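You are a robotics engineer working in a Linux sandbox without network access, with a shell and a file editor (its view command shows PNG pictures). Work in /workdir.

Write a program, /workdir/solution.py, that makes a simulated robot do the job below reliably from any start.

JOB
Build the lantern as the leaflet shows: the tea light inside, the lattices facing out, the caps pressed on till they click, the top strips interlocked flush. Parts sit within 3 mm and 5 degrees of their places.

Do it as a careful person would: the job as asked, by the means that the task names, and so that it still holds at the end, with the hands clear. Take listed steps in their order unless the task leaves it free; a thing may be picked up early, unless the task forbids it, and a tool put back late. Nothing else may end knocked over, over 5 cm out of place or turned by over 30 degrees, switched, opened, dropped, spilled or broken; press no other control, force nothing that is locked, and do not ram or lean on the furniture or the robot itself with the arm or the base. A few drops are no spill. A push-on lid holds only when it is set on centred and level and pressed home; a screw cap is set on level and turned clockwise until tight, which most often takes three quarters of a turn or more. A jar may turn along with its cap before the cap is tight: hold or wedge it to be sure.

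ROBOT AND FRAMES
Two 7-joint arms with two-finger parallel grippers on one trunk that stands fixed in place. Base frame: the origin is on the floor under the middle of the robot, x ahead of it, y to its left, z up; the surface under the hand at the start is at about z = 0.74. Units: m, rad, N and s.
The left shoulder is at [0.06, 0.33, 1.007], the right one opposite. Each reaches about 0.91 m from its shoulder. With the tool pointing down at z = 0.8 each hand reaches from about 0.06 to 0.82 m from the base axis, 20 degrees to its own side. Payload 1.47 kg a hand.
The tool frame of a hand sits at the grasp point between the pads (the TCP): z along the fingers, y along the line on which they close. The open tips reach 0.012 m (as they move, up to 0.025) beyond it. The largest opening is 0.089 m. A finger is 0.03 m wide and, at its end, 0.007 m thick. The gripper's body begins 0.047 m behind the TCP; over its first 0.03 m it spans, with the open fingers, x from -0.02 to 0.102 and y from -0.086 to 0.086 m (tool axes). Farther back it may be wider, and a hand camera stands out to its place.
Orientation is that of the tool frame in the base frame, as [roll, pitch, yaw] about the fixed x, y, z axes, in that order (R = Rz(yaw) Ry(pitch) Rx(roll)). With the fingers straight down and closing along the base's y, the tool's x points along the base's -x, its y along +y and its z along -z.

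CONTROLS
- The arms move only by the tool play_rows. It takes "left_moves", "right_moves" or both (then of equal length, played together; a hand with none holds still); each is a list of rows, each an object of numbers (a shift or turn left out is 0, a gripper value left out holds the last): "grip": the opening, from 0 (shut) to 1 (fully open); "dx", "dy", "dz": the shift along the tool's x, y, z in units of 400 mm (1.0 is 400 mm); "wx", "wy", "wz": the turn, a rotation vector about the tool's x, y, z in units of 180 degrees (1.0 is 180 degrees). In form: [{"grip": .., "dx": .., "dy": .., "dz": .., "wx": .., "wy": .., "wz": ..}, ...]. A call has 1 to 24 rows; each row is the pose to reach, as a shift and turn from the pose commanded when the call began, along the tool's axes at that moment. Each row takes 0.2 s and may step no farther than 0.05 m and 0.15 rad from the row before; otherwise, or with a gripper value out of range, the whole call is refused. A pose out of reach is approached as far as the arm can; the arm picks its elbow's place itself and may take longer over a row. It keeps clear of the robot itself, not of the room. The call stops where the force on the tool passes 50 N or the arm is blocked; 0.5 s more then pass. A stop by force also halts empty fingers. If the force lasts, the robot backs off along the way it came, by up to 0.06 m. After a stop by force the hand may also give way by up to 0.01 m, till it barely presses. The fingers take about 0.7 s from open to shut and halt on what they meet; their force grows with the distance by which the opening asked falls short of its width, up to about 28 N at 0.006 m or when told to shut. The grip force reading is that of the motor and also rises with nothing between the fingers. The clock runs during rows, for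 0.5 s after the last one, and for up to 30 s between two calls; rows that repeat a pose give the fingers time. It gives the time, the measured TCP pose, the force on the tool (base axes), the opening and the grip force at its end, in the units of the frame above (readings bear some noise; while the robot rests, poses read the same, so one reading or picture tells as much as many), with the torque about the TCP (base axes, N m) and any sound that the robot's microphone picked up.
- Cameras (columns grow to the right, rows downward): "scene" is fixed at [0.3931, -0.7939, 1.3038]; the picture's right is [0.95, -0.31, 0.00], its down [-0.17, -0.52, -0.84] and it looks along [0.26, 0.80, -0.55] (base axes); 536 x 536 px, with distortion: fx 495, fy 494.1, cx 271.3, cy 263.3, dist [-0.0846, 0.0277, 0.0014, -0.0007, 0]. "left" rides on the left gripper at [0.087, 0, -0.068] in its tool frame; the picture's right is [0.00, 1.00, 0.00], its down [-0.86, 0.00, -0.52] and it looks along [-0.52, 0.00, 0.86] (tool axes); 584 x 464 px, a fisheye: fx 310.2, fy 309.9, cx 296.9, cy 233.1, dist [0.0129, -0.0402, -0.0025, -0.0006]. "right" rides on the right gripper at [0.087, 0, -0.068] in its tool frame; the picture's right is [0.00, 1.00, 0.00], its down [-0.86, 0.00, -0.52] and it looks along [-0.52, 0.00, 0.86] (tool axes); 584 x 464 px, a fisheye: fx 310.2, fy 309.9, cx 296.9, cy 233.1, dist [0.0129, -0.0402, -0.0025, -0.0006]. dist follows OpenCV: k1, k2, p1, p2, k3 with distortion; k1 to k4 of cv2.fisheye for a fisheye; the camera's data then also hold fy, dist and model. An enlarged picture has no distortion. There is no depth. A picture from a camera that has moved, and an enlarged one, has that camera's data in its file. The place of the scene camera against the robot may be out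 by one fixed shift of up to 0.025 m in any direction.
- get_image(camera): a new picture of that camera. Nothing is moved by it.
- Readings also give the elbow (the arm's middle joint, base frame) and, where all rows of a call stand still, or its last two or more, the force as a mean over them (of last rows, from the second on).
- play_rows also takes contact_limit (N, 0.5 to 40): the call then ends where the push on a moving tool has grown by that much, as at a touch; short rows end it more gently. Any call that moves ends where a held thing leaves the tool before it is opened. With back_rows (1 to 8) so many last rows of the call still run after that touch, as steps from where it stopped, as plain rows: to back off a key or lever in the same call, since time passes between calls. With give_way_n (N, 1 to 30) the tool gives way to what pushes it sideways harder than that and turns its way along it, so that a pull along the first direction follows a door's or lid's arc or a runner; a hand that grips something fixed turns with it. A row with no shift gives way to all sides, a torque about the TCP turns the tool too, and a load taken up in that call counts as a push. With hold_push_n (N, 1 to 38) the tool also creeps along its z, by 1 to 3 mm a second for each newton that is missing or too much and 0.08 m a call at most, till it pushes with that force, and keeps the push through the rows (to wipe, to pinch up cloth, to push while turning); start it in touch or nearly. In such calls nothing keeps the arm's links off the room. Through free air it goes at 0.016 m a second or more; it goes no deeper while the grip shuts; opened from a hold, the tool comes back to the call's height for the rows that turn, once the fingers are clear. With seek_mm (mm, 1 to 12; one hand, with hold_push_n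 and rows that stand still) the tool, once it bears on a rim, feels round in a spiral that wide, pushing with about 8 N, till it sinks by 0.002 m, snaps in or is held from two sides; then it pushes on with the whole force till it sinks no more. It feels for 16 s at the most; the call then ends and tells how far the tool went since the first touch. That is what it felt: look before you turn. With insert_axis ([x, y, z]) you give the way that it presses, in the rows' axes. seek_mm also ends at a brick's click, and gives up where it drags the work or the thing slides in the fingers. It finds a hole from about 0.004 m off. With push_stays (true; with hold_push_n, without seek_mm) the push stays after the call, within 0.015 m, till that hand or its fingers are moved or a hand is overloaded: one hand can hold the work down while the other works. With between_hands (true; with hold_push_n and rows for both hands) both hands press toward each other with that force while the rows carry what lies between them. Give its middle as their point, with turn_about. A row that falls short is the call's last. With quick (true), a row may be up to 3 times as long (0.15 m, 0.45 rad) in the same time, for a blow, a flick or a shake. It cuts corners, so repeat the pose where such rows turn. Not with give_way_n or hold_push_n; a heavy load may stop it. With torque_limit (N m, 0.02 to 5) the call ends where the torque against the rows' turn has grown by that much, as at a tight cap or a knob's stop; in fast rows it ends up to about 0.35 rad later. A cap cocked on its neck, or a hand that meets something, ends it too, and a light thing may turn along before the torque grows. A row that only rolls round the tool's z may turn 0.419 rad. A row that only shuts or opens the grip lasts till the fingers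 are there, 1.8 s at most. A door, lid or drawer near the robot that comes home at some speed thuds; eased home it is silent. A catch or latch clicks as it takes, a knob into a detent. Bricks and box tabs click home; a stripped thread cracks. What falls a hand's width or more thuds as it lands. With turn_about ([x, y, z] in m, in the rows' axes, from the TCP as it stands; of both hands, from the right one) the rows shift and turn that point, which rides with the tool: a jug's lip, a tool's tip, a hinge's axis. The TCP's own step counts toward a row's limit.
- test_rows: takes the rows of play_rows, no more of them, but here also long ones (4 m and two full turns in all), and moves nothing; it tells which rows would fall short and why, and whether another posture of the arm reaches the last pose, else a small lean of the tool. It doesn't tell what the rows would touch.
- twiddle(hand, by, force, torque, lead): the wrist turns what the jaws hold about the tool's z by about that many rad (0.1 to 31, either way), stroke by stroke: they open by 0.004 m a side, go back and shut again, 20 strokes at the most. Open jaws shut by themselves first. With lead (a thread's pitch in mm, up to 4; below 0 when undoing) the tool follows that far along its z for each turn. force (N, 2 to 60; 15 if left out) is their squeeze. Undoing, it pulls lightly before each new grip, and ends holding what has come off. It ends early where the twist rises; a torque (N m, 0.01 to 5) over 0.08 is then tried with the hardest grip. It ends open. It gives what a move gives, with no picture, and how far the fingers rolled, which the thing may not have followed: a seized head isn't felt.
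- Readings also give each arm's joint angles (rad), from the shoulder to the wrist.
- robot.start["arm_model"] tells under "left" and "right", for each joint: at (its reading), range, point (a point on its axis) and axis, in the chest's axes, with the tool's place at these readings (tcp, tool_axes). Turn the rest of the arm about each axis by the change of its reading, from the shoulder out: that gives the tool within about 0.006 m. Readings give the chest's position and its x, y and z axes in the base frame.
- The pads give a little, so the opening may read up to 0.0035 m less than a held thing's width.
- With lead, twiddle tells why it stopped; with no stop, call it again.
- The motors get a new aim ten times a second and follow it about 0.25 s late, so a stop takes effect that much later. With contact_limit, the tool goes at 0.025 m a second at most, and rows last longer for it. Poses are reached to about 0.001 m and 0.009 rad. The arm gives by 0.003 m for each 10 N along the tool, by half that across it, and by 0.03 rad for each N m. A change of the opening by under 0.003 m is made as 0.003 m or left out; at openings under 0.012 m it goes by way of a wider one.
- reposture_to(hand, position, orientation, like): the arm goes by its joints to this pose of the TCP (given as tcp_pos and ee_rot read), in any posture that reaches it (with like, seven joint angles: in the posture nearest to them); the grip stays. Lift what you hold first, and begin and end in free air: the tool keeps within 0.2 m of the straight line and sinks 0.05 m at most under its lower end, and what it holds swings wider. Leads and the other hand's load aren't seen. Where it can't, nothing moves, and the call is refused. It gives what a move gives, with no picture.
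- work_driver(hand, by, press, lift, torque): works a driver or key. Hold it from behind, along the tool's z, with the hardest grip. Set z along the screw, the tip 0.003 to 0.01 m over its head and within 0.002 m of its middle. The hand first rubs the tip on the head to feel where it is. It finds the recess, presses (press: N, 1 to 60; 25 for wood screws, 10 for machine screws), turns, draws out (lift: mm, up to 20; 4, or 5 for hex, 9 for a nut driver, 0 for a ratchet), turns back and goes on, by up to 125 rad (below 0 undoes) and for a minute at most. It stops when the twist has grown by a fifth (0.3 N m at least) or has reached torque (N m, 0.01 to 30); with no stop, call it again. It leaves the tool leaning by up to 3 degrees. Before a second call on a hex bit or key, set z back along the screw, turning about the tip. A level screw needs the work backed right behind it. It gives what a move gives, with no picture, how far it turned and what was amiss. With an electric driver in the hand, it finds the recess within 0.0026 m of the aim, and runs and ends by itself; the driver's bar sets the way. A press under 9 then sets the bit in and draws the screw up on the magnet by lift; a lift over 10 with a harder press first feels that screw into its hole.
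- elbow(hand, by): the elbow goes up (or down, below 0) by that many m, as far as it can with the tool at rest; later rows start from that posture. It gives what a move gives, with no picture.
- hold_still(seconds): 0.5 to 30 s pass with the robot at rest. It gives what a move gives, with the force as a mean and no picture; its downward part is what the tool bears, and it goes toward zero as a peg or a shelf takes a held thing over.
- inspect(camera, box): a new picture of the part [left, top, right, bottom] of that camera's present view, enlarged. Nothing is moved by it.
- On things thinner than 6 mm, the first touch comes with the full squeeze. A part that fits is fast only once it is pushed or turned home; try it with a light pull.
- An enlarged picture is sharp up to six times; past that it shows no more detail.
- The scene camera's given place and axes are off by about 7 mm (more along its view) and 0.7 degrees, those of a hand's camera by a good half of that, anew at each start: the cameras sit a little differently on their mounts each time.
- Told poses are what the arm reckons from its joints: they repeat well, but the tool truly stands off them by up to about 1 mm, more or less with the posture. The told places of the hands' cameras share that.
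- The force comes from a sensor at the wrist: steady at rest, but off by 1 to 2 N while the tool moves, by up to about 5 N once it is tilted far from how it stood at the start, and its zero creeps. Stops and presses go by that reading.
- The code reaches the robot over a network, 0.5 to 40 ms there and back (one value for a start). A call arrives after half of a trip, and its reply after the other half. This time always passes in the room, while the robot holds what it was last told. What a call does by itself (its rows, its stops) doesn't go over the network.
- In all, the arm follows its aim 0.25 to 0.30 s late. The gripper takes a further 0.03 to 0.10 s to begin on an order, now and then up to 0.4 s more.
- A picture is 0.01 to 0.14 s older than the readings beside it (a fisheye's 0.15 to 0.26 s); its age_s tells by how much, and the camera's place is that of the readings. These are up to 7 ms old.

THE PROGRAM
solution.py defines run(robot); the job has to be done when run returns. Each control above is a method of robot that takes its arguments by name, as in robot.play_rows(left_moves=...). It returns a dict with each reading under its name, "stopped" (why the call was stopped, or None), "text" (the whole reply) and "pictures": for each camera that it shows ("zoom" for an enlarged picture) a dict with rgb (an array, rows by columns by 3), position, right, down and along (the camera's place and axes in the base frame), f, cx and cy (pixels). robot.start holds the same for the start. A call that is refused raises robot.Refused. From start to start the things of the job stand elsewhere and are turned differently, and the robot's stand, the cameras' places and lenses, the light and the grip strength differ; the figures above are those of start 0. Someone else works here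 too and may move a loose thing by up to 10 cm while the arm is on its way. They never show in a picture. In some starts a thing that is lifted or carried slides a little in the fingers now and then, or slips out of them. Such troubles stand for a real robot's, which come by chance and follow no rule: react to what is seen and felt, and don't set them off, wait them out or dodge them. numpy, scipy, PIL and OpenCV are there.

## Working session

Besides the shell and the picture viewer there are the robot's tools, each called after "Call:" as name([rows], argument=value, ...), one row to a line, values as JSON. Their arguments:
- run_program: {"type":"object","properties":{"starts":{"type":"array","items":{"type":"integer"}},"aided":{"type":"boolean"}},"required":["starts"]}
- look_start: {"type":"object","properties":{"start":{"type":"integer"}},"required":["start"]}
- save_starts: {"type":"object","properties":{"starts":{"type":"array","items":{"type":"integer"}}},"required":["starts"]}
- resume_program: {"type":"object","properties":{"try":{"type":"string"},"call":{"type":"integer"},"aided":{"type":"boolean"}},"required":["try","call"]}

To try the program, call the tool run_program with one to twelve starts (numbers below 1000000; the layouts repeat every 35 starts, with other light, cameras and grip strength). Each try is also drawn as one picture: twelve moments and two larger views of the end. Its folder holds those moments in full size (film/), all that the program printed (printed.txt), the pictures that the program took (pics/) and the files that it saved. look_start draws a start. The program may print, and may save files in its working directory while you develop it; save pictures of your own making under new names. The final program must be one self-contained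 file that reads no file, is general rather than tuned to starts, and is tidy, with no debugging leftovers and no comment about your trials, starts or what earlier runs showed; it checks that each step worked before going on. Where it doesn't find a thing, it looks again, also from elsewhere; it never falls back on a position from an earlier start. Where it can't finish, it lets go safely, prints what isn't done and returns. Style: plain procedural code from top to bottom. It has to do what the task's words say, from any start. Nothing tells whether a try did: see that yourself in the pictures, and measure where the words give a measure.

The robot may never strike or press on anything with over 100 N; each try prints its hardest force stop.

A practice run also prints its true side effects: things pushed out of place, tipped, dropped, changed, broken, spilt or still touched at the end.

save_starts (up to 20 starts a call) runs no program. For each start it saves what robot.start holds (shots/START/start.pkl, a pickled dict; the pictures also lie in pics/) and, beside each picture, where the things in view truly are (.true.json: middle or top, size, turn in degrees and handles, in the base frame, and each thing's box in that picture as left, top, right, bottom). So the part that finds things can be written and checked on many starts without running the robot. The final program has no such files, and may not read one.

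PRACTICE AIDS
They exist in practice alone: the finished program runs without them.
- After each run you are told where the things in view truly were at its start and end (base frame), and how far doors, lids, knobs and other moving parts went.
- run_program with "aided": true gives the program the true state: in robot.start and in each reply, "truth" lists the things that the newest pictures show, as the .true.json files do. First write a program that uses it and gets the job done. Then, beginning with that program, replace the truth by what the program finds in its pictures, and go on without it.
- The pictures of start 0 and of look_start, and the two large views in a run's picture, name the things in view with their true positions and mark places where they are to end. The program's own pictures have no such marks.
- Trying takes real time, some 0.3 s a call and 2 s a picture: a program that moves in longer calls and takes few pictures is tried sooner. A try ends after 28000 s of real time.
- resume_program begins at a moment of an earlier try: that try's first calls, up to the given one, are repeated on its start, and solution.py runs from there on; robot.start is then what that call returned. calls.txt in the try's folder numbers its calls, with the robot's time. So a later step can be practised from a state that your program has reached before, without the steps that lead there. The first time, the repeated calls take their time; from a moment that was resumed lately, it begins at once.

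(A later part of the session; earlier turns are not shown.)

```bash
cd /workdir && wc -l src/*.py && cat src/a_geom.py src/b_shapes.py
```

```text
    74 src/a_geom.py
   140 src/b_shapes.py
   171 src/c_fit.py
    97 src/d_arm.py
    73 src/e_map.py
   121 src/f_find.py
   171 src/g_move.py
   238 src/h_look.py
   187 src/i_plan.py
   480 src/j_work.py
   306 src/k_lost.py
   177 src/l_right.py
    71 src/z_run.py
  2306 total
import functools
import itertools

import cv2
import numpy as np
from scipy import ndimage, sparse
from scipy.sparse import csgraph
from scipy.spatial.transform import Rotation

MM = 0.001
DEG = np.pi / 180
UP = np.array([0.0, 0.0, 1.0])


# ---------------------------------------------------------------- poses (4 x 4 matrices)

def pose(position=(0, 0, 0), rotation=None):
    T = np.eye(4)
    T[:3, 3] = position
    if rotation is not None:
        T[:3, :3] = rotation
    return T


def turn(vector):
    return Rotation.from_rotvec(vector).as_matrix()


def level(x, y, z, yaw=0.0):
    return pose((x, y, z), turn(UP * yaw))


def inverse(T):
    return pose(-T[:3, :3].T @ T[:3, 3], T[:3, :3].T)


def apply(T, points):
    return np.asarray(points) @ T[:3, :3].T + T[:3, 3]


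def shifted(T, shift):
    moved = np.array(T)
    moved[..., :3, 3] += shift
    return moved


def from_vector(v):
    return pose(v[:3], turn(v[3:]))


def to_vector(T):
    return np.r_[T[:3, 3], Rotation.from_matrix(T[:3, :3]).as_rotvec()]


def near(A, B, shift, angle):
    """Whether two poses differ by less than that shift and turn."""
    change = to_vector(inverse(A) @ B)
    return np.linalg.norm(change[:3]) < shift and np.linalg.norm(change[3:]) < angle


def yaw_of(T):
    return np.arctan2(T[1, 0] - T[0, 1], T[0, 0] + T[1, 1])


def wrap(angle, period=2 * np.pi):
    return (angle + period / 2) % period - period / 2


def unit(v):
    return v / (np.linalg.norm(v, axis=-1, keepdims=True) + 1e-12)


def dot(a, b):
    return (a * b).sum(-1)


# ---------------------------------------------------------------- the kit's parts
# A shape has sample points on its edges (to match with pictures) and boxes (its solid).
# Its origin is the middle of the face that it rests on, with z up. Drawings are in mm.

def outline(half_x, half_y, corner=0.0, at=(0, 0)):
    """A rectangle, anticlockwise, with its corners cut."""
    x, y, c = half_x, half_y, corner
    points = [(x, y), (-x, y), (-x, -y), (x, -y)]
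    if c:
        points = [(x, y - c), (x - c, y), (c - x, y), (-x, y - c), (-x, c - y), (c - x, -y), (x - c, -y), (x, c - y)]
    return np.array(points, float) + at


def circle(radius, at=(0, 0)):
    a = np.arange(32) * np.pi / 16
    return radius * np.c_[np.cos(a), np.sin(a)] + at


def loft(rings, rounding=0.0, hole=False, rims=(True, True), sides=True):
    """Convex edges (start, end, two face normals, rounding) of a solid or hole through (outline, z) rings."""
    P = np.array([np.c_[ring, np.full(len(ring), z)] for ring, z in rings])
    if hole:
        P = P[:, ::-1]
    Q = np.roll(P, -1, axis=1)
    walls = unit(np.cross(Q[:-1] - P[:-1] + Q[1:] - P[1:], P[1:] - P[:-1]))
    lid = np.broadcast_to(UP, P[:1].shape)
    faces = np.concatenate([-lid, walls, lid])
    edges = []
    for k in range(len(P)):
        if (k > 0 or rims[0]) and (k < len(P) - 1 or rims[1]):
            edges += zip(P[k], Q[k], faces[k + 1], faces[k])
        if sides and k < len(P) - 1:
            edges += zip(P[k], P[k + 1], np.roll(walls[k], 1, axis=0), walls[k])
    return [(a, b, m, n, rounding) for a, b, m, n in edges if np.cross(m, n) @ (b - a) > 1e-6]


def prism(ring, low, high, rounding=0.0, **how):
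    return loft([(ring, low), (ring, high)], rounding, **how)


def lathe(profile, **how):
    return loft([(circle(radius), z) for radius, z in profile], **how)


def box(x0, x1, y0, y1, z0, z1):
    """A box as its pose and half sizes."""
    low, high = np.array([x0, y0, z0]) * MM, np.array([x1, y1, z1]) * MM
    return pose((low + high) / 2), np.abs(high - low) / 2


def round_boxes(radius, low, high):
    """Boxes that fill an upright cylinder from inside."""
    T, half = box(-0.92 * radius, 0.92 * radius, -0.38 * radius, 0.38 * radius, low, high)
    return [(level(0, 0, 0, k * np.pi / 4) @ T, half) for k in range(4)]


def placed(T, boxes, grow=0.0):
    return [(T @ B, half + grow) for B, half in boxes]


def shape(edges, boxes, spacing, axes=np.eye(3)):
    rows = []
    for a, b, m, n, rounding in edges:
        length = np.linalg.norm(b - a)
        count = max(1, int(length / spacing))
        for f in (np.arange(count) + 0.5) / count:
            rows.append((axes @ (a + f * (b - a)) * MM, axes @ (b - a) / length, axes @ m, axes @ n,
                         rounding * MM, length / count / spacing))
    names = ("points", "tangents", "normals_a", "normals_b", "rounding", "weights")
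    return dict(zip(names, map(np.array, zip(*rows))), boxes=boxes)


CORNERS = [(55, 55), (-55, 55), (-55, -55), (55, -55)]


def base_shape():
    edges = prism(outline(74, 74, 3), 0, 22, 1.0)
    edges += prism(circle(20), 16, 22, hole=True, rims=(False, True), sides=False)
    for at in CORNERS:
        edges += prism(outline(7.4, 7.4, at=at), 6, 22, 0.7, hole=True, rims=(False, True))
    return shape(edges, [box(-74, 74, -74, 74, 0, 22)], 2.5)


def light_shape():
    edges = lathe([(19, 0), (19, 17.5), (17.5, 19)])
    edges += lathe([(3, 19), (4.5, 26), (3.5, 33), (0.5, 40)], rims=(False, False))
    return shape(edges, round_boxes(19, 0, 19) + round_boxes(4, 19, 38), 2.0)


def post_shape():
    """It rests on its shoulder; the grooves face +x and +y."""
    g, d = 3.7, 6
    section = np.array([(11, -11), (11, -g), (d, -g), (d, g), (11, g), (11, 11), (g, 11), (g, d), (-g, d),
                        (-g, 11), (-11, 11), (-11, -11)], float)
    edges = prism(section, 0, 125, 0.6) + prism(outline(7, 7), -13, 0, 0.8, rims=(True, False))
    edges += lathe([(5, 125), (5, 148), (3, 150)], rims=(False, True))
    boxes = [box(-11, d, -11, d, 0, 125), box(d, 11, -11, -g, 0, 125), box(-11, -g, d, 11, 0, 125),
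             box(g, 11, g, 11, 0, 125), box(-7, 7, -7, 7, -13, 0)]
    return shape(edges, boxes + round_boxes(5, 125, 150), 2.5)


def panel_shape():
    """Its lattice faces -y."""
    return shape(prism(outline(48.5, 3, 0.9), 0, 124, 0.8), [box(-48.5, 48.5, -3, 3, 0, 124)], 2.5)


def frame_shape():
    side = [(42, -42)]
    for y in (-21, 21):
        side += [(42, y - 4.4), (56.5, y - 4.4), (56.5, y + 4.4), (42, y + 4.4)]
    inner = np.concatenate([np.array(side, float) @ turn(UP * k * np.pi / 2)[:2, :2].T for k in range(4)])
    edges = prism(outline(70, 70, 3), 0, 14, 0.8) + prism(inner, 6, 14, 0.8, hole=True, rims=(False, True))
    edges += prism(outline(42, 42), 0, 6, 0.8, hole=True, rims=(True, False))
    for at in CORNERS:
        edges += prism(circle(5.7, at), 0, 14, hole=True, rims=(False, True), sides=False)
    boxes = []
    for k in range(4):
        boxes += placed(level(0, 0, 0, k * np.pi / 2), [box(42, 70, -70, 70, 0, 14)])
    return shape(edges, boxes, 2.5)


def cap_shape():
    edges = lathe([(10, 0), (10, 11.5), (9.6, 13.6), (8.6, 15.5), (7, 17), (5, 18.2), (2.6, 18.9), (0.3, 19.2)], rims=(True, False))
    return shape(edges, round_boxes(10, 0, 14) + round_boxes(6, 14, 18), 1.5)


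def strip_shape(notches_up):
    side = [(56, -8), (56, 8)]
    for x in (21, -21):
        side += [(x + 4.3, 8), (x + 4.3, 0), (x - 4.3, 0), (x - 4.3, 8)]
    side = np.array(side + [(-56, 8), (-56, -8)], float) * (1 if notches_up else -1) + (0, 8)
    kept = (0, 8) if notches_up else (8, 16)
    boxes = [box(-56, 56, -4, 4, *kept)] + [box(a, b, -4, 4, 0, 16) for a, b in ((-56, -25.3), (-16.7, 16.7), (25.3, 56))]
    return shape(prism(side, -4, 4, 1.0), boxes, 2.0, turn((np.pi / 2, 0, 0)))


SHAPES = {"base": base_shape(), "light": light_shape(), "post": post_shape(), "panel": panel_shape(),
          "frame": frame_shape(), "cap": cap_shape(), "lower strip": strip_shape(True), "upper strip": strip_shape(False)}
```

```bash
cd /workdir && cat src/c_fit.py src/d_arm.py
```

```text
# ---------------------------------------------------------------- fitting a shape to a picture

def told_camera(picture):
    axes = np.c_[picture["right"], picture["down"], picture["along"]]
    return pose(picture["position"], Rotation.from_matrix(axes).as_matrix())


def pixels(picture, local):
    """Where points, given in the camera's axes, show in the picture."""
    x, y, z = local[..., 0], local[..., 1], local[..., 2]
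    if picture.get("model") == "fisheye":
        radius = np.hypot(x, y) + 1e-9
        angle = np.minimum(np.arctan2(radius, z), 1.2)
        scale = angle * (1 + sum(k * angle ** (2 * i + 2) for i, k in enumerate(picture["dist"]))) / radius
    else:
        scale = 1 / np.maximum(z, 1e-3)
    return np.stack([picture["cx"] + picture["f"] * x * scale,
                     picture["cy"] + picture.get("fy", picture["f"]) * y * scale], axis=-1)


def project(picture, points):
    return pixels(picture, apply(inverse(picture["camera"]), points))


def inside(picture, uv, border=3):
    rows, columns = picture["rgb"].shape[:2]
    return (uv[..., 0] > border) & (uv[..., 0] < columns - border) & (uv[..., 1] > border) & (uv[..., 1] < rows - border)


def ray_hits(eye, rays, T, half):
    """After how many of their lengths the rays from the eye enter the box (infinite if they miss it)."""
    origin, rays = (eye - T[:3, 3]) @ T[:3, :3], rays @ T[:3, :3] + 1e-12
    a, b = (-half - origin) / rays, (half - origin) / rays
    enter, leave = np.minimum(a, b).max(axis=-1), np.maximum(a, b).min(axis=-1)
    return np.where((enter < leave) & (leave > 0), enter, np.inf)


def hidden(eye, points, boxes):
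    """Which of the points lie behind one of the boxes, seen from the eye."""
    result = np.zeros(len(points), bool)
    for T, half in boxes:
        result |= ray_hits(eye, points - eye, T, half) < 1
    return result


def visible_edges(picture, form, T, screens):
    """The shape's edge points that show in the picture: places (own axes), pixel normals and weights."""
    eye = apply(inverse(T), picture["camera"][:3, 3])
    a, b, tangents, rounding = form["normals_a"], form["normals_b"], form["tangents"], form["rounding"][:, None]
    sight = unit(eye - form["points"])
    facing_a, facing_b, bend = (a * sight).sum(1), (b * sight).sum(1), (a * b).sum(1)
    contour = (facing_a > 0) != (facing_b > 0)
    crease = (facing_a > 0) & (facing_b > 0) & (bend < 0.6)
    across = np.cross(tangents, sight)
    outward = unit(across) * np.sign((across * (a + b)).sum(1))[:, None]
    points = form["points"] + rounding * (np.where(contour[:, None], outward, unit(a + b)) - (a + b) / (1 + bend[:, None]))
    keep = np.flatnonzero((contour | crease) & (np.linalg.norm(across, axis=1) > 0.15))
    keep = keep[inside(picture, project(picture, apply(T, points[keep])))]
    keep = keep[~hidden(eye, points[keep], placed(np.eye(4), form["boxes"], -0.75 * MM) + placed(inverse(T), screens))]
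    along = project(picture, apply(T, points[keep] + tangents[keep] * MM)) - project(picture, apply(T, points[keep]))
    weights = form["weights"] * np.linalg.norm(across, axis=1) * np.where(contour, 1.0, 0.6)
    return points[keep], unit(along[:, ::-1] * (1, -1)), weights[keep]


def edge_strength(gradient, brightness):
    contrast = gradient / (brightness + 25)
    return contrast ** 2 / (contrast ** 2 + 0.035 ** 2)


def edge_maps(picture):
    """How strong an edge runs through each pixel, for eight directions, blurred widely and narrowly."""
    if "edge_maps" not in picture:
        image = cv2.GaussianBlur(picture["rgb"].astype(np.float32), (0, 0), 1.1)
        gx, gy = cv2.Sobel(image, -1, 1, 0, scale=1 / 8), cv2.Sobel(image, -1, 0, 1, scale=1 / 8)
        xx, xy, yy = (gx * gx).mean(2), (gx * gy).mean(2), (gy * gy).mean(2)
        strength = edge_strength(np.sqrt(xx + yy) / 1.5, image.mean(2))
        maps = []
        for angle in np.arange(8) * np.pi / 8:
            c, s = float(np.cos(angle)), float(np.sin(angle))
            maps.append(strength * ((c * c * xx + 2 * c * s * xy + s * s * yy) / (xx + yy + 1e-6)) ** 4)
        picture["edge_maps"] = [np.array([cv2.GaussianBlur(m, (0, 0), blur) for m in maps]) for blur in (3.5, 1.2)]
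    return picture["edge_maps"]


def edge_slopes(picture, points, normals, pivot):
    """By how many pixels each edge point moves along its normal for a unit shift or turn in the axes of pivot."""
    local = apply(inverse(pivot), points)
    uv = project(picture, points)
    return np.array([dot(project(picture, apply(pivot @ from_vector(d), local)) - uv, normals) for d in np.eye(6) * 1e-5]).T / 1e-5


def telling(slopes, weights, spread):
    """Weights (their sum is 1) that give the few edges which alone fix some direction their due."""
    scaled = slopes * spread * np.sqrt(weights)[:, None] / 8
    leverage = dot(scaled @ np.linalg.inv(scaled.T @ scaled + np.eye(6)), scaled)
    return (weights / weights.sum() + leverage / leverage.sum()) / 2


def search_pose(picture, form, T, pivot, spread, screens):
    """The best match among many poses round T; spread is their deviation in the axes of pivot."""
    points, normals, weights = visible_edges(picture, form, T, screens)
    if len(points) < 8:
        return T
    weights = telling(edge_slopes(picture, apply(T, points), normals, pivot), weights, spread)
    some, counts = np.unique(np.searchsorted(np.cumsum(weights), (np.arange(260) + 0.5) / 260), return_counts=True)
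    points = apply(inverse(pivot) @ T, points[some])
    directions = np.round(np.arctan2(normals[some, 1], normals[some, 0]) * 8 / np.pi).astype(int) % 8
    to_camera = inverse(picture["camera"]) @ pivot

    def best(draws, maps, count):
        moves = draws * spread
        moved = points @ Rotation.from_rotvec(moves[:, 3:]).as_matrix().transpose(0, 2, 1) + moves[:, None, :3]
        uv = pixels(picture, apply(to_camera, moved))
        at = np.clip(np.round(uv).astype(int), 0, np.array(maps.shape[:0:-1]) - 1)
        scores = (maps[directions, at[..., 1], at[..., 0]] * inside(picture, uv)) @ counts
        return draws[np.argsort(-scores * (1 - 0.005 * dot(draws, draws)))[:count]]

    random = np.random.default_rng(0)
    wide, narrow = edge_maps(picture)
    draws = best(random.normal(size=(5000, 6)) * random.uniform(0.3, 1.3, (5000, 1)), wide, 60)
    for scale, maps, count in ((0.3, wide, 40), (0.15, narrow, 25), (0.06, narrow, 10), (0.03, narrow, 1)):
        draws = best(np.r_[draws, np.repeat(draws, 30, axis=0) + scale * random.normal(size=(30 * len(draws), 6))], maps, count)
    return pivot @ from_vector(draws[0] * spread) @ inverse(pivot) @ T


def edge_peaks(picture, uv, normals):
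    """The edges that cross each point's normal: their offsets in pixels and their strengths."""
    steps = np.arange(-8, 8.1, 0.5)
    image = cv2.GaussianBlur(picture["rgb"].astype(np.float32), (0, 0), 0.7)
    profile = 0
    for side in (-2, -1, 0, 1, 2):
        at = (uv + side * normals[:, ::-1] * (1, -1))[:, None] + steps[:, None] * normals[:, None]
        profile += cv2.remap(image, at.astype(np.float32), None, cv2.INTER_CUBIC, borderMode=cv2.BORDER_REPLICATE) / 5
    slope = np.sqrt(((profile[:, 3:] - profile[:, :-3]) ** 2).mean(2)) / 1.5
    before, here, after = slope[:, :-2], slope[:, 1:-1], slope[:, 2:]
    peak = (here > before) & (here >= after)
    offsets = steps[2:-3] + 0.25 + peak * 0.25 * (after - before) / (2 * here - before - after + 1e-9)
    strengths = edge_strength(here, profile[:, 2:-3].mean(2)) * peak
    return offsets, strengths * np.sqrt(here / (here.max(axis=1, keepdims=True) + 1e-9))


def edges_found(picture, points, normals):
    """For each edge point, how surely the picture shows an edge there (0 to 1)."""
    offsets, strengths = edge_peaks(picture, project(picture, points), normals)
    return np.minimum((strengths * (abs(offsets) < 1.6)).max(axis=1) / 0.4, 1)


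def fit_shape(picture, form, guess, spread, screens=(), pivot=None, search=True):
    """Move a shape onto its edges in the picture. Returns its pose and the share of its edges that were found.
    spread: how far off the guess may be, in mm and degrees, in its own axes or those of pivot."""
    pivot = guess if pivot is None else pivot
    spread = np.array(spread) * ([MM] * 3 + [DEG] * 3)
    T = search_pose(picture, form, guess, pivot, spread, screens) if search else guess
    for widths in ((2.5, 2.0, 1.6, 1.3), (1.6, 1.3, 1.0, 1.0), (1.0, 0.9, 0.8, 0.8)):
        points, normals, weights = visible_edges(picture, form, T, screens)
        if len(points) < 8:
            return T, 0.0
        slopes = edge_slopes(picture, apply(T, points), normals, pivot)
        offsets, strengths = edge_peaks(picture, project(picture, apply(T, points)), normals)
        so_far, step = to_vector(inverse(pivot) @ T @ inverse(guess) @ pivot), np.zeros(6)
        for width in widths:
            pull = strengths * np.exp(-0.5 * ((offsets - (slopes @ step)[:, None]) / width) ** 2)
            total = pull.sum(1)
            trust = weights * total / (total + 0.15) / (2.0 * width) ** 2
            aims = (pull * offsets).sum(1) / (total + 1e-9)
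            step = np.linalg.solve(slopes.T @ (slopes * trust[:, None]) + np.diag(spread ** -2),
                                   slopes.T @ (trust * aims) - so_far / spread ** 2)
        T = from_vector(to_vector(pivot @ from_vector(step) @ inverse(pivot) @ T))
    return T, edges_found(picture, apply(T, points), normals) @ telling(slopes, weights, spread)


# ---------------------------------------------------------------- the arms

HANDS = ("left", "right")
DOWN = np.diag([-1.0, 1.0, -1.0])
FULL_OPENING = 0.0888
UPPER_ARM, FOREARM, FOREARM_BEND, WRIST_OFFSET, WRIST_TO_TCP = 0.2977, 0.351, 0.2225, 0.0763, 0.2467

# What is known of the robot and the table; filled in by begin() and kept up to date as the work goes on.
cell = {}


class Trouble(Exception):
    """A step did not work out."""


def call(name, **arguments):
    try:
        reply = getattr(cell["robot"], name)(**arguments)
    except cell["robot"].Refused as refusal:
        raise Trouble("%s was refused: %s" % (name, refusal))
    if "left_tcp_pos" in reply:
        cell["reading"] = reply
    cell["snaps"] += str(reply.get("heard")).count("snap")
    return reply


def tool(hand):
    reading = cell["reading"]
    return pose(reading[hand + "_tcp_pos"], Rotation.from_euler("xyz", reading[hand + "_ee_rot"]).as_matrix())


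def opening(hand):
    return cell["reading"][hand + "_width"]


def aim(position, yaw, lean=(0.0, 0.0)):
    """A tool pose: fingers down, turned by yaw, then leant so that they point along lean (rad) as well."""
    return pose(position, turn((lean[1], -lean[0], 0)) @ turn(UP * yaw) @ DOWN)


def yaw_and_lean(hand, T):
    """The reverse of aim(). The yaw is counted so that the wrist's stop is never crossed between two poses."""
    fingers = T[:3, 2]
    lean = unit(fingers[:2]) * np.arccos(np.clip(-fingers[2], -1, 1))
    yaw = yaw_of(turn((-lean[1], lean[0], 0)) @ T[:3, :3] @ DOWN)
    out = T[:3, 3] - WRIST_TO_TCP * fingers - cell["shoulder"][hand]
    bearing = np.arctan2(out[1], out[0])
    return bearing + (yaw - bearing) % (2 * np.pi), lean


def wrist_places(hand, poses):
    """For tool poses: the middle of the wrist, and the way from there to the tool's axis."""
    fingers = poses[..., :3, 2]
    out = poses[..., :3, 3] - WRIST_TO_TCP * fingers - cell["shoulder"][hand]
    across = unit(out - dot(out, fingers)[..., None] * fingers)
    return cell["shoulder"][hand] + out - WRIST_OFFSET * across, across


def ease(hand, poses):
    """How far the arm is from its limits at these tool poses: below 0 is too near them, 1 or more is comfortable."""
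    wrist, across = wrist_places(hand, poses)
    out = wrist - cell["shoulder"][hand]
    stretch = np.linalg.norm(out, axis=-1)
    at_wrist = np.arccos(np.clip((FOREARM ** 2 + stretch ** 2 - UPPER_ARM ** 2) / (2 * FOREARM * stretch), -1, 1))
    slope = np.arctan2(dot(out, across), dot(out, poses[..., :3, 2])) - at_wrist
    roll_room = np.arccos(np.clip(-dot(poses[..., :3, 0], across), -1, 1))
    return np.min([(0.642 - stretch) / 0.06, (stretch - 0.2) / 0.06, (slope - FOREARM_BEND - 0.15) / 0.4,
                   (roll_room - 0.75) / 0.5, (wrist[..., 0] - 0.17) / 0.06], axis=0)


def between(hand, start, end, step=0.04, swing=0.12):
    """Poses from start (left out) to end, in steps of at most that length and turn."""
    (yaw0, lean0), (yaw1, lean1) = yaw_and_lean(hand, start), yaw_and_lean(hand, end)
    shift = end[:3, 3] - start[:3, 3]
    count = max(1, int(np.ceil(max(np.linalg.norm(shift) / step, (abs(yaw1 - yaw0) + np.linalg.norm(lean1 - lean0)) / swing))))
    return [aim(start[:3, 3] + f * shift, yaw0 + f * (yaw1 - yaw0), lean0 + f * (lean1 - lean0))
            for f in np.arange(1, count + 1) / count]


def play(hand, poses, width=None, **options):
    """Send the tool through the poses and keep track of its commanded pose. Returns why it was stopped, or None."""
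    for first in range(0, len(poses), 24):
        chunk, start = poses[first:first + 24], cell["command"][hand]
        steps = [to_vector(inverse(start) @ T) / ([0.4] * 3 + [np.pi] * 3) for T in chunk]
        rows = [dict(zip(("dx", "dy", "dz", "wx", "wy", "wz"), step.tolist())) for step in steps]
        if width is not None:
            rows[0]["grip"] = float(np.clip(width / FULL_OPENING, 0, 1))
        stopped = call("play_rows", **{hand + "_moves": rows}, **options)["stopped"]
        cell["command"][hand] = chunk[-1]
        if stopped:
            way = unit(chunk[-1][:3, 3] - start[:3, 3])
            on_line = shifted(start, way * dot(tool(hand)[:3, 3] - start[:3, 3], way))
            cell["command"][hand] = on_line if "line" in stopped else tool(hand)
            return stopped
    return None
```

```bash
cd /workdir && cat src/e_map.py src/f_find.py src/g_move.py
```

```text
# ---------------------------------------------------------------- the table, seen from above

MAP_CORNER, MAP_STEP, MAP_SIZE = np.array([0.2, -0.75]), 2 * MM, (450, 800)


def map_points(z, every=1):
    """The places of the map's cells; rows go along x, columns along y."""
    cells = np.moveaxis(np.mgrid[:MAP_SIZE[0]:every, :MAP_SIZE[1]:every], 0, -1)
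    return np.dstack([MAP_CORNER + cells * MAP_STEP, np.full(cells.shape[:2], z)])


def tints(picture):
    """Per pixel: how much redder it is than the green table top, how surely it shows that top (above 0: it does),
    and how much bluer and brighter it is."""
    if "tints" not in picture:
        image = cv2.GaussianBlur(picture["rgb"].astype(np.float32), (0, 0), 0.8)
        logs = np.log(image + 8)
        red, blue, bright = logs[..., 0] - logs[..., 1], logs[..., 2] - logs[..., 1], logs[..., 1]
        lit = (image[..., 1] > 36) & (image[..., 0] < 245)
        green = lit & (red < -0.04) & (blue < -0.03) & (red + blue < -0.15)
        if green.mean() > 0.02:
            cell["green"] = [np.median(tint[green]) for tint in (red, blue, bright)]
        red, blue, bright = (tint - usual for tint, usual in zip((red, blue, bright), cell["green"]))
        bare = np.minimum(0.065 - 0.5 * (red + blue), 0.19 - red)
        picture["tints"] = np.dstack([red, np.where(lit, bare, -0.05), blue, bright]).astype(np.float32)
    return picture["tints"]


def from_above(picture, image, points, outside):
    uv = project(picture, points).astype(np.float32)
    return cv2.remap(image, uv, None, cv2.INTER_LINEAR, borderMode=cv2.BORDER_CONSTANT, borderValue=(outside,) * 3)


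def calibrate(pictures, table):
    """Find how a hand's camera really sits on its mount, and the table's height: they are right
    when the mottle of the table top agrees between all the pictures."""
    count = len(pictures)
    prior = np.zeros((6 * count + 1,) * 2)
    prior[:-1, :-1] = (np.kron(np.ones((count, count)), np.diag([4 * MM] * 3 + [0.007] * 3) ** 2)
                       + np.kron(np.eye(count), np.diag([0.3 * MM] * 3 + [0.001] * 3) ** 2))
    prior[-1, -1] = (10 * MM) ** 2
    state = np.zeros(6 * count + 1)
    for blur in (3.0, 3.0, 2.0, 2.0, 1.2, 1.2, 1.0, 1.0):
        points = map_points(table + state[-1], 2)
        mottles, weights = [], []
        for k, picture in enumerate(pictures):
            picture["camera"] = told_camera(picture) @ from_vector(state[6 * k:6 * k + 6])
            red, bare = np.moveaxis(from_above(picture, cv2.GaussianBlur(tints(picture)[..., :2], (0, 0), 1), points, -1), -1, 0)
            steep = unit(picture["camera"][:3, 3] - points)[..., 2] > 0.55
            good = ndimage.binary_erosion((bare > 0.015) & steep, iterations=2).astype(float)
            fine, coarse = (ndimage.gaussian_filter(red * good, s) / (ndimage.gaussian_filter(good, s) + 1e-6) for s in (blur, 3 * blur))
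            mottles.append(fine - coarse)
            weights.append(ndimage.binary_erosion(good, iterations=int(2 * blur) + 1))
        mottles, weights = np.array(mottles), np.array(weights, float)
        shares = weights / np.maximum(weights.sum(0), 1)
        slope_x, slope_y = ((shares * g).sum(0) for g in np.gradient(mottles, 2 * MAP_STEP, axis=(1, 2)))
        errors = (mottles - (shares * mottles).sum(0)) * weights
        normal, gradient, mean = np.zeros_like(prior), np.zeros_like(state), np.zeros((*slope_x.shape, len(state)), np.float32)
        for k, picture in enumerate(pictures):
            rays, axes = points - picture["camera"][:3, 3], picture["camera"][:3, :3]
            slope = np.dstack([slope_x, slope_y, -(slope_x * rays[..., 0] + slope_y * rays[..., 1]) / rays[..., 2]])
            change = np.dstack([-slope @ axes, -np.cross(rays, slope) @ axes, slope[..., 2]]) * weights[k][..., None]
            own = np.r_[6 * k:6 * k + 6, len(state) - 1]
            normal[np.ix_(own, own)] += np.tensordot(change, change, ((0, 1), (0, 1)))
            gradient[own] += np.tensordot(errors[k], change, 2)
            mean[..., own] += change * np.sqrt(shares[k])[..., None]
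        mean = mean.reshape(-1, len(state)).astype(float)
        variance = 10 * blur ** 2 * (errors ** 2).sum() / weights.sum()
        state -= np.linalg.solve((normal - mean.T @ mean) / variance + np.linalg.inv(prior),
                                 gradient / variance + np.linalg.solve(prior, state))
    return from_vector(state[:-1].reshape(count, 6).mean(0)), table + state[-1]


# Footprints in mm: half length, half width (None if round) and half the opening.
FOOTPRINTS = {"leaflet": (96, 211, 0), "panel rack": (113, 62, 0), "post rack": (122, 23, 0), "base": (74, 74, 0),
              "frame": (70, 70, 42), "light": (19, None, 0), "lower strip": (56, 4, 0), "cap": (10, None, 0)}


def occupancy(pictures, z):
    """A map at that height: 1 where no picture shows bare table through the cell, -1 where one does."""
    points = map_points(z)
    bare = np.max([from_above(picture, tints(picture)[..., 1], points, -1) for picture in pictures], axis=0)
    return np.clip((0.022 - bare) / 0.02, -1, 1).astype(np.float32)


def table_area(occupied):
    """The cells of the green top."""
    labels, _ = ndimage.label(ndimage.binary_opening(occupied < 0, iterations=2))
    largest = labels == np.argmax(np.bincount(labels.ravel())[1:]) + 1
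    hull = cv2.convexHull(cv2.findNonZero(largest.astype(np.uint8)))
    return ndimage.binary_erosion(cv2.fillConvexPoly(np.zeros(MAP_SIZE, np.uint8), hull, 1), border_value=1)


def note_table(area):
    """Keep the green top's cells, how far each is from its edge, and the table's box, which takes in the wooden border."""
    middle, size, angle = cv2.minAreaRect(map_points(0)[area][:, :2].astype(np.float32))
    cell.update(area=area, inland=ndimage.distance_transform_edt(np.pad(area, 1))[1:-1, 1:-1] * MAP_STEP,
                top=(level(*middle, cell["table"] - 0.05, angle * DEG), np.r_[np.array(size) / 2 + 0.019, 0.05]))


def map_cells(points):
    return np.clip(np.round((points[..., :2] - MAP_CORNER) / MAP_STEP).astype(int), 0, np.array(MAP_SIZE) - 1)


def on_table(points, margin):
    """Which points lie over the green top, at least that far from its edge."""
    return cell["inland"][tuple(np.moveaxis(map_cells(points), -1, 0))] > margin


def outside_by(footprint, x, y):
    """How far points lie outside a footprint (half length, half width or None if round, half opening), in mm."""
    length, width, hole = footprint
    distance = np.hypot(x, y) - length if width is None else np.maximum(abs(x) - length, abs(y) - width)
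    return np.maximum(distance, hole - np.maximum(abs(x), abs(y))) if hole else distance


def footprint_cells(footprint, T, margin):
    local = apply(inverse(T), map_points(T[2, 3])) / MM
    return outside_by(footprint, local[..., 0], local[..., 1]) < margin


def match_footprint(occupied, footprint):
    """The best place for a footprint in the map: its score (1 at most) and its pose on the table."""
    reach = int((np.hypot(footprint[0], footprint[1] or 0) + 10) * MM / MAP_STEP)
    x, y = np.mgrid[-reach:reach + 1, -reach:reach + 1] * MAP_STEP / MM
    period = np.pi / 2 if footprint[0] == footprint[1] else np.pi

    def best_at(yaw):
        distance = outside_by(footprint, x * np.cos(yaw) + y * np.sin(yaw), y * np.cos(yaw) - x * np.sin(yaw))
        solid, rim = np.clip(-distance / 2, 0, 1), np.clip(np.minimum(distance, 9 - distance) / 2, 0, 1)
        scores = cv2.filter2D(occupied, -1, (solid / solid.sum() - rim / rim.sum()) / 2, borderType=cv2.BORDER_CONSTANT)
        at = np.unravel_index(np.argmax(scores), scores.shape)
        return scores[at], yaw, at

    score, yaw, at = best_at(0.0)
    if footprint[1] is not None:
        score, yaw, at = max(best_at(a) for a in np.arange(0, period, 3 * DEG))
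        score, yaw, at = max(best_at(yaw + a * DEG) for a in (-1.5, -0.75, 0, 0.75, 1.5))
    return score, level(*(MAP_CORNER + np.array(at) * MAP_STEP), cell["table"], wrap(yaw, period))


def take_footprint(occupied, name, least):
    """Find one such thing in the map and strike it out there. Returns its pose, or None."""
    score, T = match_footprint(occupied, FOOTPRINTS[name])
    if score < least:
        return None
    occupied[footprint_cells(FOOTPRINTS[name], T, 4) & (occupied > -0.5)] = 0
    return T


def take_strangers(occupied, pictures):
    """Boxes round the broad things that are left in the map, as high as the pictures allow them to be."""
    labels, count = ndimage.label(ndimage.binary_opening(occupied > 0, np.ones((11, 11))))
    boxes = []
    for cells in (labels == k + 1 for k in range(count)):
        if cells.sum() * (MAP_STEP / MM) ** 2 < 2500:
            continue
        cells = ndimage.binary_dilation(cells, np.ones((3, 3)), iterations=15, mask=occupied > 0)
        points, height = map_points(cell["table"])[cells][::7], 0.02
        while height < 0.3 and np.mean(np.max([from_above(picture, tints(picture)[..., 1], (points + UP * height)[None], -1)
                                               for picture in pictures], axis=0) < 0.02) > 0.04:
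            height += 0.02
        middle, size, angle = cv2.minAreaRect(points[:, :2].astype(np.float32))
        boxes.append((level(*middle, cell["table"] + height / 2, angle * DEG), np.r_[np.array(size) / 2 + 0.01, height / 2]))
        occupied[ndimage.binary_dilation(cells, iterations=2)] = 0
    return boxes


def leaflet_boxes(T):
    """The leaflet leans back from the front edge of its footprint."""
    sheet = T @ pose((-0.095, 0, 0), turn((0, 30 * DEG, 0)))
    return placed(sheet, [box(-4, 60, -212, 212, 0, 300)]) + placed(T, [box(-20, 97, -212, 212, 0, 120)])


def find_things(pictures):
    """Find the kit's parts, and the boxes of all else that stands on the table."""
    occupied = occupancy(pictures, cell["table"] + 7 * MM)
    note_table(table_area(occupied))
    occupied *= cell["area"]
    found = {name: take_footprint(occupied, name, 0.55) for name in ("leaflet", "panel rack", "base", "frame", "post rack")}
    fixtures, parts = take_strangers(occupied, pictures), []
    if found["leaflet"] is not None:
        fixtures += leaflet_boxes(found["leaflet"])
    for kind, pitch, height, yaw in (("post", 65, 17, 0.0), ("panel", 60, 4, -np.pi / 2)):
        if found[kind + " rack"] is not None:
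            length, width, _ = FOOTPRINTS[kind + " rack"]
            fixtures += placed(found[kind + " rack"], [box(-length, length, -width, width, 0, 17)])
            parts += [(kind, found[kind + " rack"] @ level((k - 1.5) * pitch * MM, 0, height * MM, yaw)) for k in range(4)]
    parts += [(kind, found[kind]) for kind in ("base", "frame")]
    for kind, count in (("light", 1), ("lower strip", 4), ("cap", 4)):
        parts += [(kind, take_footprint(occupied, kind, 0.62)) for _ in range(count)]
    return [dict(kind=kind, pose=T) for kind, T in parts if T is not None], fixtures


# ---------------------------------------------------------------- moving without touching

def tip_reach(width):
    """How far the finger tips stand beyond the TCP at this opening."""
    return 0.0253 - 0.055 + np.sqrt(0.055 ** 2 - (width / 2 - 0.0095) ** 2)


def gripper_boxes(width):
    w, tip = width / 2 / MM, tip_reach(width) / MM
    boxes = [box(-22, 22, -52, 52, -80, -47), box(-38, 38, -52, 52, -150, -80), box(-58, -35, -20, 20, -120, -80),
             box(76, 106, -16, 16, -95, -58), box(35, 100, -15, 15, -125, -80), box(-50, 50, -50, 50, -300, -150)]
    for s in (1, -1):
        boxes += [box(-15, 15, s * w, s * (w + 7), tip - 38, tip), box(-11, 11, s * w, s * (w + 15), tip - 50, tip - 8),
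                  box(-11, 11, s * w, s * (w + 30), tip - 60, tip - 33), box(-11, 11, s * w, s * (w + 48), -85, tip - 48)]
    return boxes


def solid(part):
    return placed(part["pose"], SHAPES[part["kind"]]["boxes"])


def obstacles(*spared):
    """The boxes of all that stands on the table, and of the table itself."""
    boxes = [cell["top"]] + cell["fixtures"]
    for part in cell["parts"]:
        if not part.get("lost") and not any(part is other for other in spared):
            boxes += solid(part)
    return boxes


def gaps(poses, boxes, others):
    """For each pose, how far the boxes that ride with it stay from the other boxes (0.03 m at most)."""
    if len(poses) > 400:
        return np.concatenate([gaps(poses[k:k + 400], boxes, others) for k in range(0, len(poses), 400)])
    A, a = np.asarray(poses)[:, None] @ np.array([T for T, _ in boxes]), np.array([half for _, half in boxes])
    B, b = np.array([T for T, _ in others]), np.array([half for _, half in others])
    middles = np.einsum("mji,nkmj->nkmi", B[:, :3, :3], A[:, :, None, :3, 3] - B[:, :3, 3])
    rough = np.linalg.norm(np.maximum(abs(middles) - b, 0), axis=-1) - np.linalg.norm(a, axis=1)[:, None]
    n, k, m = np.nonzero(rough < 0.03)
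    own = A[n, k, :3, :3].transpose(0, 2, 1) @ B[m, :3, :3]
    crossed = unit(np.cross(np.eye(3)[:, None], own[:, None])).reshape(-1, 9, 3)
    axes = np.concatenate([np.broadcast_to(np.eye(3), own.shape), own, crossed], axis=1)
    apart = abs(dot(axes, middles[n, k, m, None])) - dot(abs(axes), b[m, None]) - dot(abs(axes @ own.transpose(0, 2, 1)), a[k, None])
    result = np.full(len(A), 0.03)
    np.minimum.at(result, n, np.where(dot(axes, axes) > 0.5, apart, -1).max(axis=1, initial=-1))
    return result


def room(hand, poses, width, others, load=()):
    """The clearance of the hand, its load and its wrist at each pose."""
    poses = np.asarray(poses)
    wrists = shifted(np.broadcast_to(np.eye(4), poses.shape), wrist_places(hand, poses)[0])
    return np.minimum(gaps(poses, gripper_boxes(width) + list(load), others), gaps(wrists, [box(*[-55, 55] * 3)], others))


def find_way(hand, start, goal, width, others, load):
    """Poses to pass on the way to the goal (the last of them), or None."""
    ends = np.array([start, goal])
    end_room, end_ease = room(hand, ends, width, others, load), ease(hand, ends)

    def free(stops, slack):
        poses = np.array([T for a, b in zip([start] + stops, stops) for T in between(hand, a, b, 0.012, 0.07)])
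        if ease(hand, poses).min() < min(0.05, end_ease.min() - 0.02):
            return False
        from_ends = np.linalg.norm(poses[:, None, :3, 3] - ends[:, :3, 3], axis=-1)
        least = np.maximum(end_room - slack, np.minimum(end_room - 0.001, 0.0015))
        needed = np.minimum(0.018, (least + 0.2 * np.maximum(from_ends - 0.03 - 5 * slack, 0)).min(axis=1))
        return all((room(hand, poses[k::4], width, others, load) > needed[k::4]).all() for k in range(min(4, len(poses))))

    def raised(T, height, spread):
        yaw, lean = yaw_and_lean(hand, T)
        inward = unit((cell["shoulder"][hand] - T[:3, 3]) * (1, 1, 0))
        place = np.r_[T[:2, 3], max(height, T[2, 3])] + spread * (0.1 * random.random() * inward + random.normal(0, 0.03, 3))
        return aim(place, yaw, lean * (1 - spread * random.random()) - spread * 0.4 * random.random() * inward[:2])

    random = np.random.default_rng(0)
    lowest = min(start[2, 3], goal[2, 3])
    ways = [[goal]] + [[raised(start, z, 0), raised(goal, z, 0), goal] for z in np.arange(lowest + 0.03, 1.15, 0.03)]
    ways += [[raised(start, z, spread), raised(goal, z, spread), goal]
             for spread in np.linspace(0.1, 1.5, 150) for z in [random.uniform(lowest, 1.17)]]
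    return next((stops for slack in (0.001, 0.004, 0.012) for stops in ways if free(stops, slack)), None)


def load_of(hand):
    held = cell["held"].get(hand)
    return placed(held["grip"], SHAPES[held["kind"]]["boxes"]) if held else []


def go(hand, goal, width=None):
    """Take the hand to the goal through free air. Returns whether it got there."""
    start, held = cell["command"][hand], cell["held"].get(hand)
    stops = find_way(hand, start, goal, max(opening(hand), width or 0), obstacles(held), load_of(hand))
    if stops is None:
        raise Trouble("no free way for the %s hand" % hand)
    stopped = play(hand, [T for a, b in zip([start] + stops, stops) for T in between(hand, a, b) + [b]], width)
    miss = to_vector(inverse(cell["command"][hand]) @ tool(hand))
    astray = np.linalg.norm(miss[:3]) > 0.008 or np.linalg.norm(miss[3:]) > 0.04
    cell["command"][hand] = cell["command"][hand] @ from_vector(miss * (1 if astray else 0.4))
    check_hold(hand)
    return not stopped and not astray


def winding(hand):
    """How far the shoulder's first joint is turned from the middle of its range."""
    return abs(cell["reading"][hand + "_joint angles"][0])


def park(hand):
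    """Take the hand out to the side, and unwind its shoulder there if need be: at once, or else bit by bit."""
    T, side = PARKED[hand], 1 if hand == "left" else -1
    if np.linalg.norm(tool(hand) - T) > 0.1:
        go(hand, T)
    relaxed, share = np.array([0, -0.4, 0.65 * side, 1.9, 0.25 * side, 1.55, 0]), 1.0
    for _ in range(6):
        if winding(hand) < 1.0 and np.linalg.norm(tool(hand) - T) < 0.1:
            break
        angles = np.array(cell["reading"][hand + "_joint angles"])
        print("  unwind", hand, angles, share)
        try:
            call("reposture_to", hand=hand, position=T[:3, 3].tolist(), orientation=Rotation.from_matrix(T[:3, :3]).as_euler("xyz").tolist(),
                 like=(angles + share * (relaxed - angles)).tolist())
            cell["command"][hand], share = tool(hand), 1.0
        except Trouble:
            share /= 2
        check_hold(hand)


def travel(hand, goal, width=None):
    """Take the hand to the goal, with the other one out of the way."""
    park(HANDS[hand == "left"])
    for again in (False, True):
        if again or winding(hand) > 1.6:
            park(hand)
        if go(hand, goal, width):
            return
    raise Trouble("the %s hand does not get there" % hand)


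def nudge(hand, change):
    """Move the hand a little, by a shift and turn in the base frame."""
    goal = change @ cell["command"][hand]
    play(hand, between(hand, cell["command"][hand], goal, 0.012, 0.05) + [goal])
    check_hold(hand)


def feel(hand, shift, force, step=0.005):
    """Go straight on by the shift, in steps that long, and stop at a touch of that force. Returns whether there was one."""
    count = int(np.linalg.norm(shift) / step) + 1
    stopped = play(hand, [shifted(cell["command"][hand], shift * (k + 1) / count) for k in range(count)], contact_limit=force)
    check_hold(hand)
    return bool(stopped)


def set_opening(hand, width):
    play(hand, [cell["command"][hand]], width)


def check_hold(hand):
    """Keep track of the held part, and notice if it has left the fingers."""
    part = cell["held"].get(hand)
    if part:
        part["pose"] = tool(hand) @ part["grip"]
        if opening(hand) < part["thickness"] - 4 * MM or "held thing" in (cell["reading"]["stopped"] or ""):
            del cell["held"][hand]
            part["lost"] = True
            raise Trouble("the %s is not in the fingers" % part["kind"])


PARKED = {"left": aim((0.33, 0.6, 1.12), np.pi + 0.7), "right": aim((0.33, -0.6, 1.12), np.pi - 0.7)}
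```

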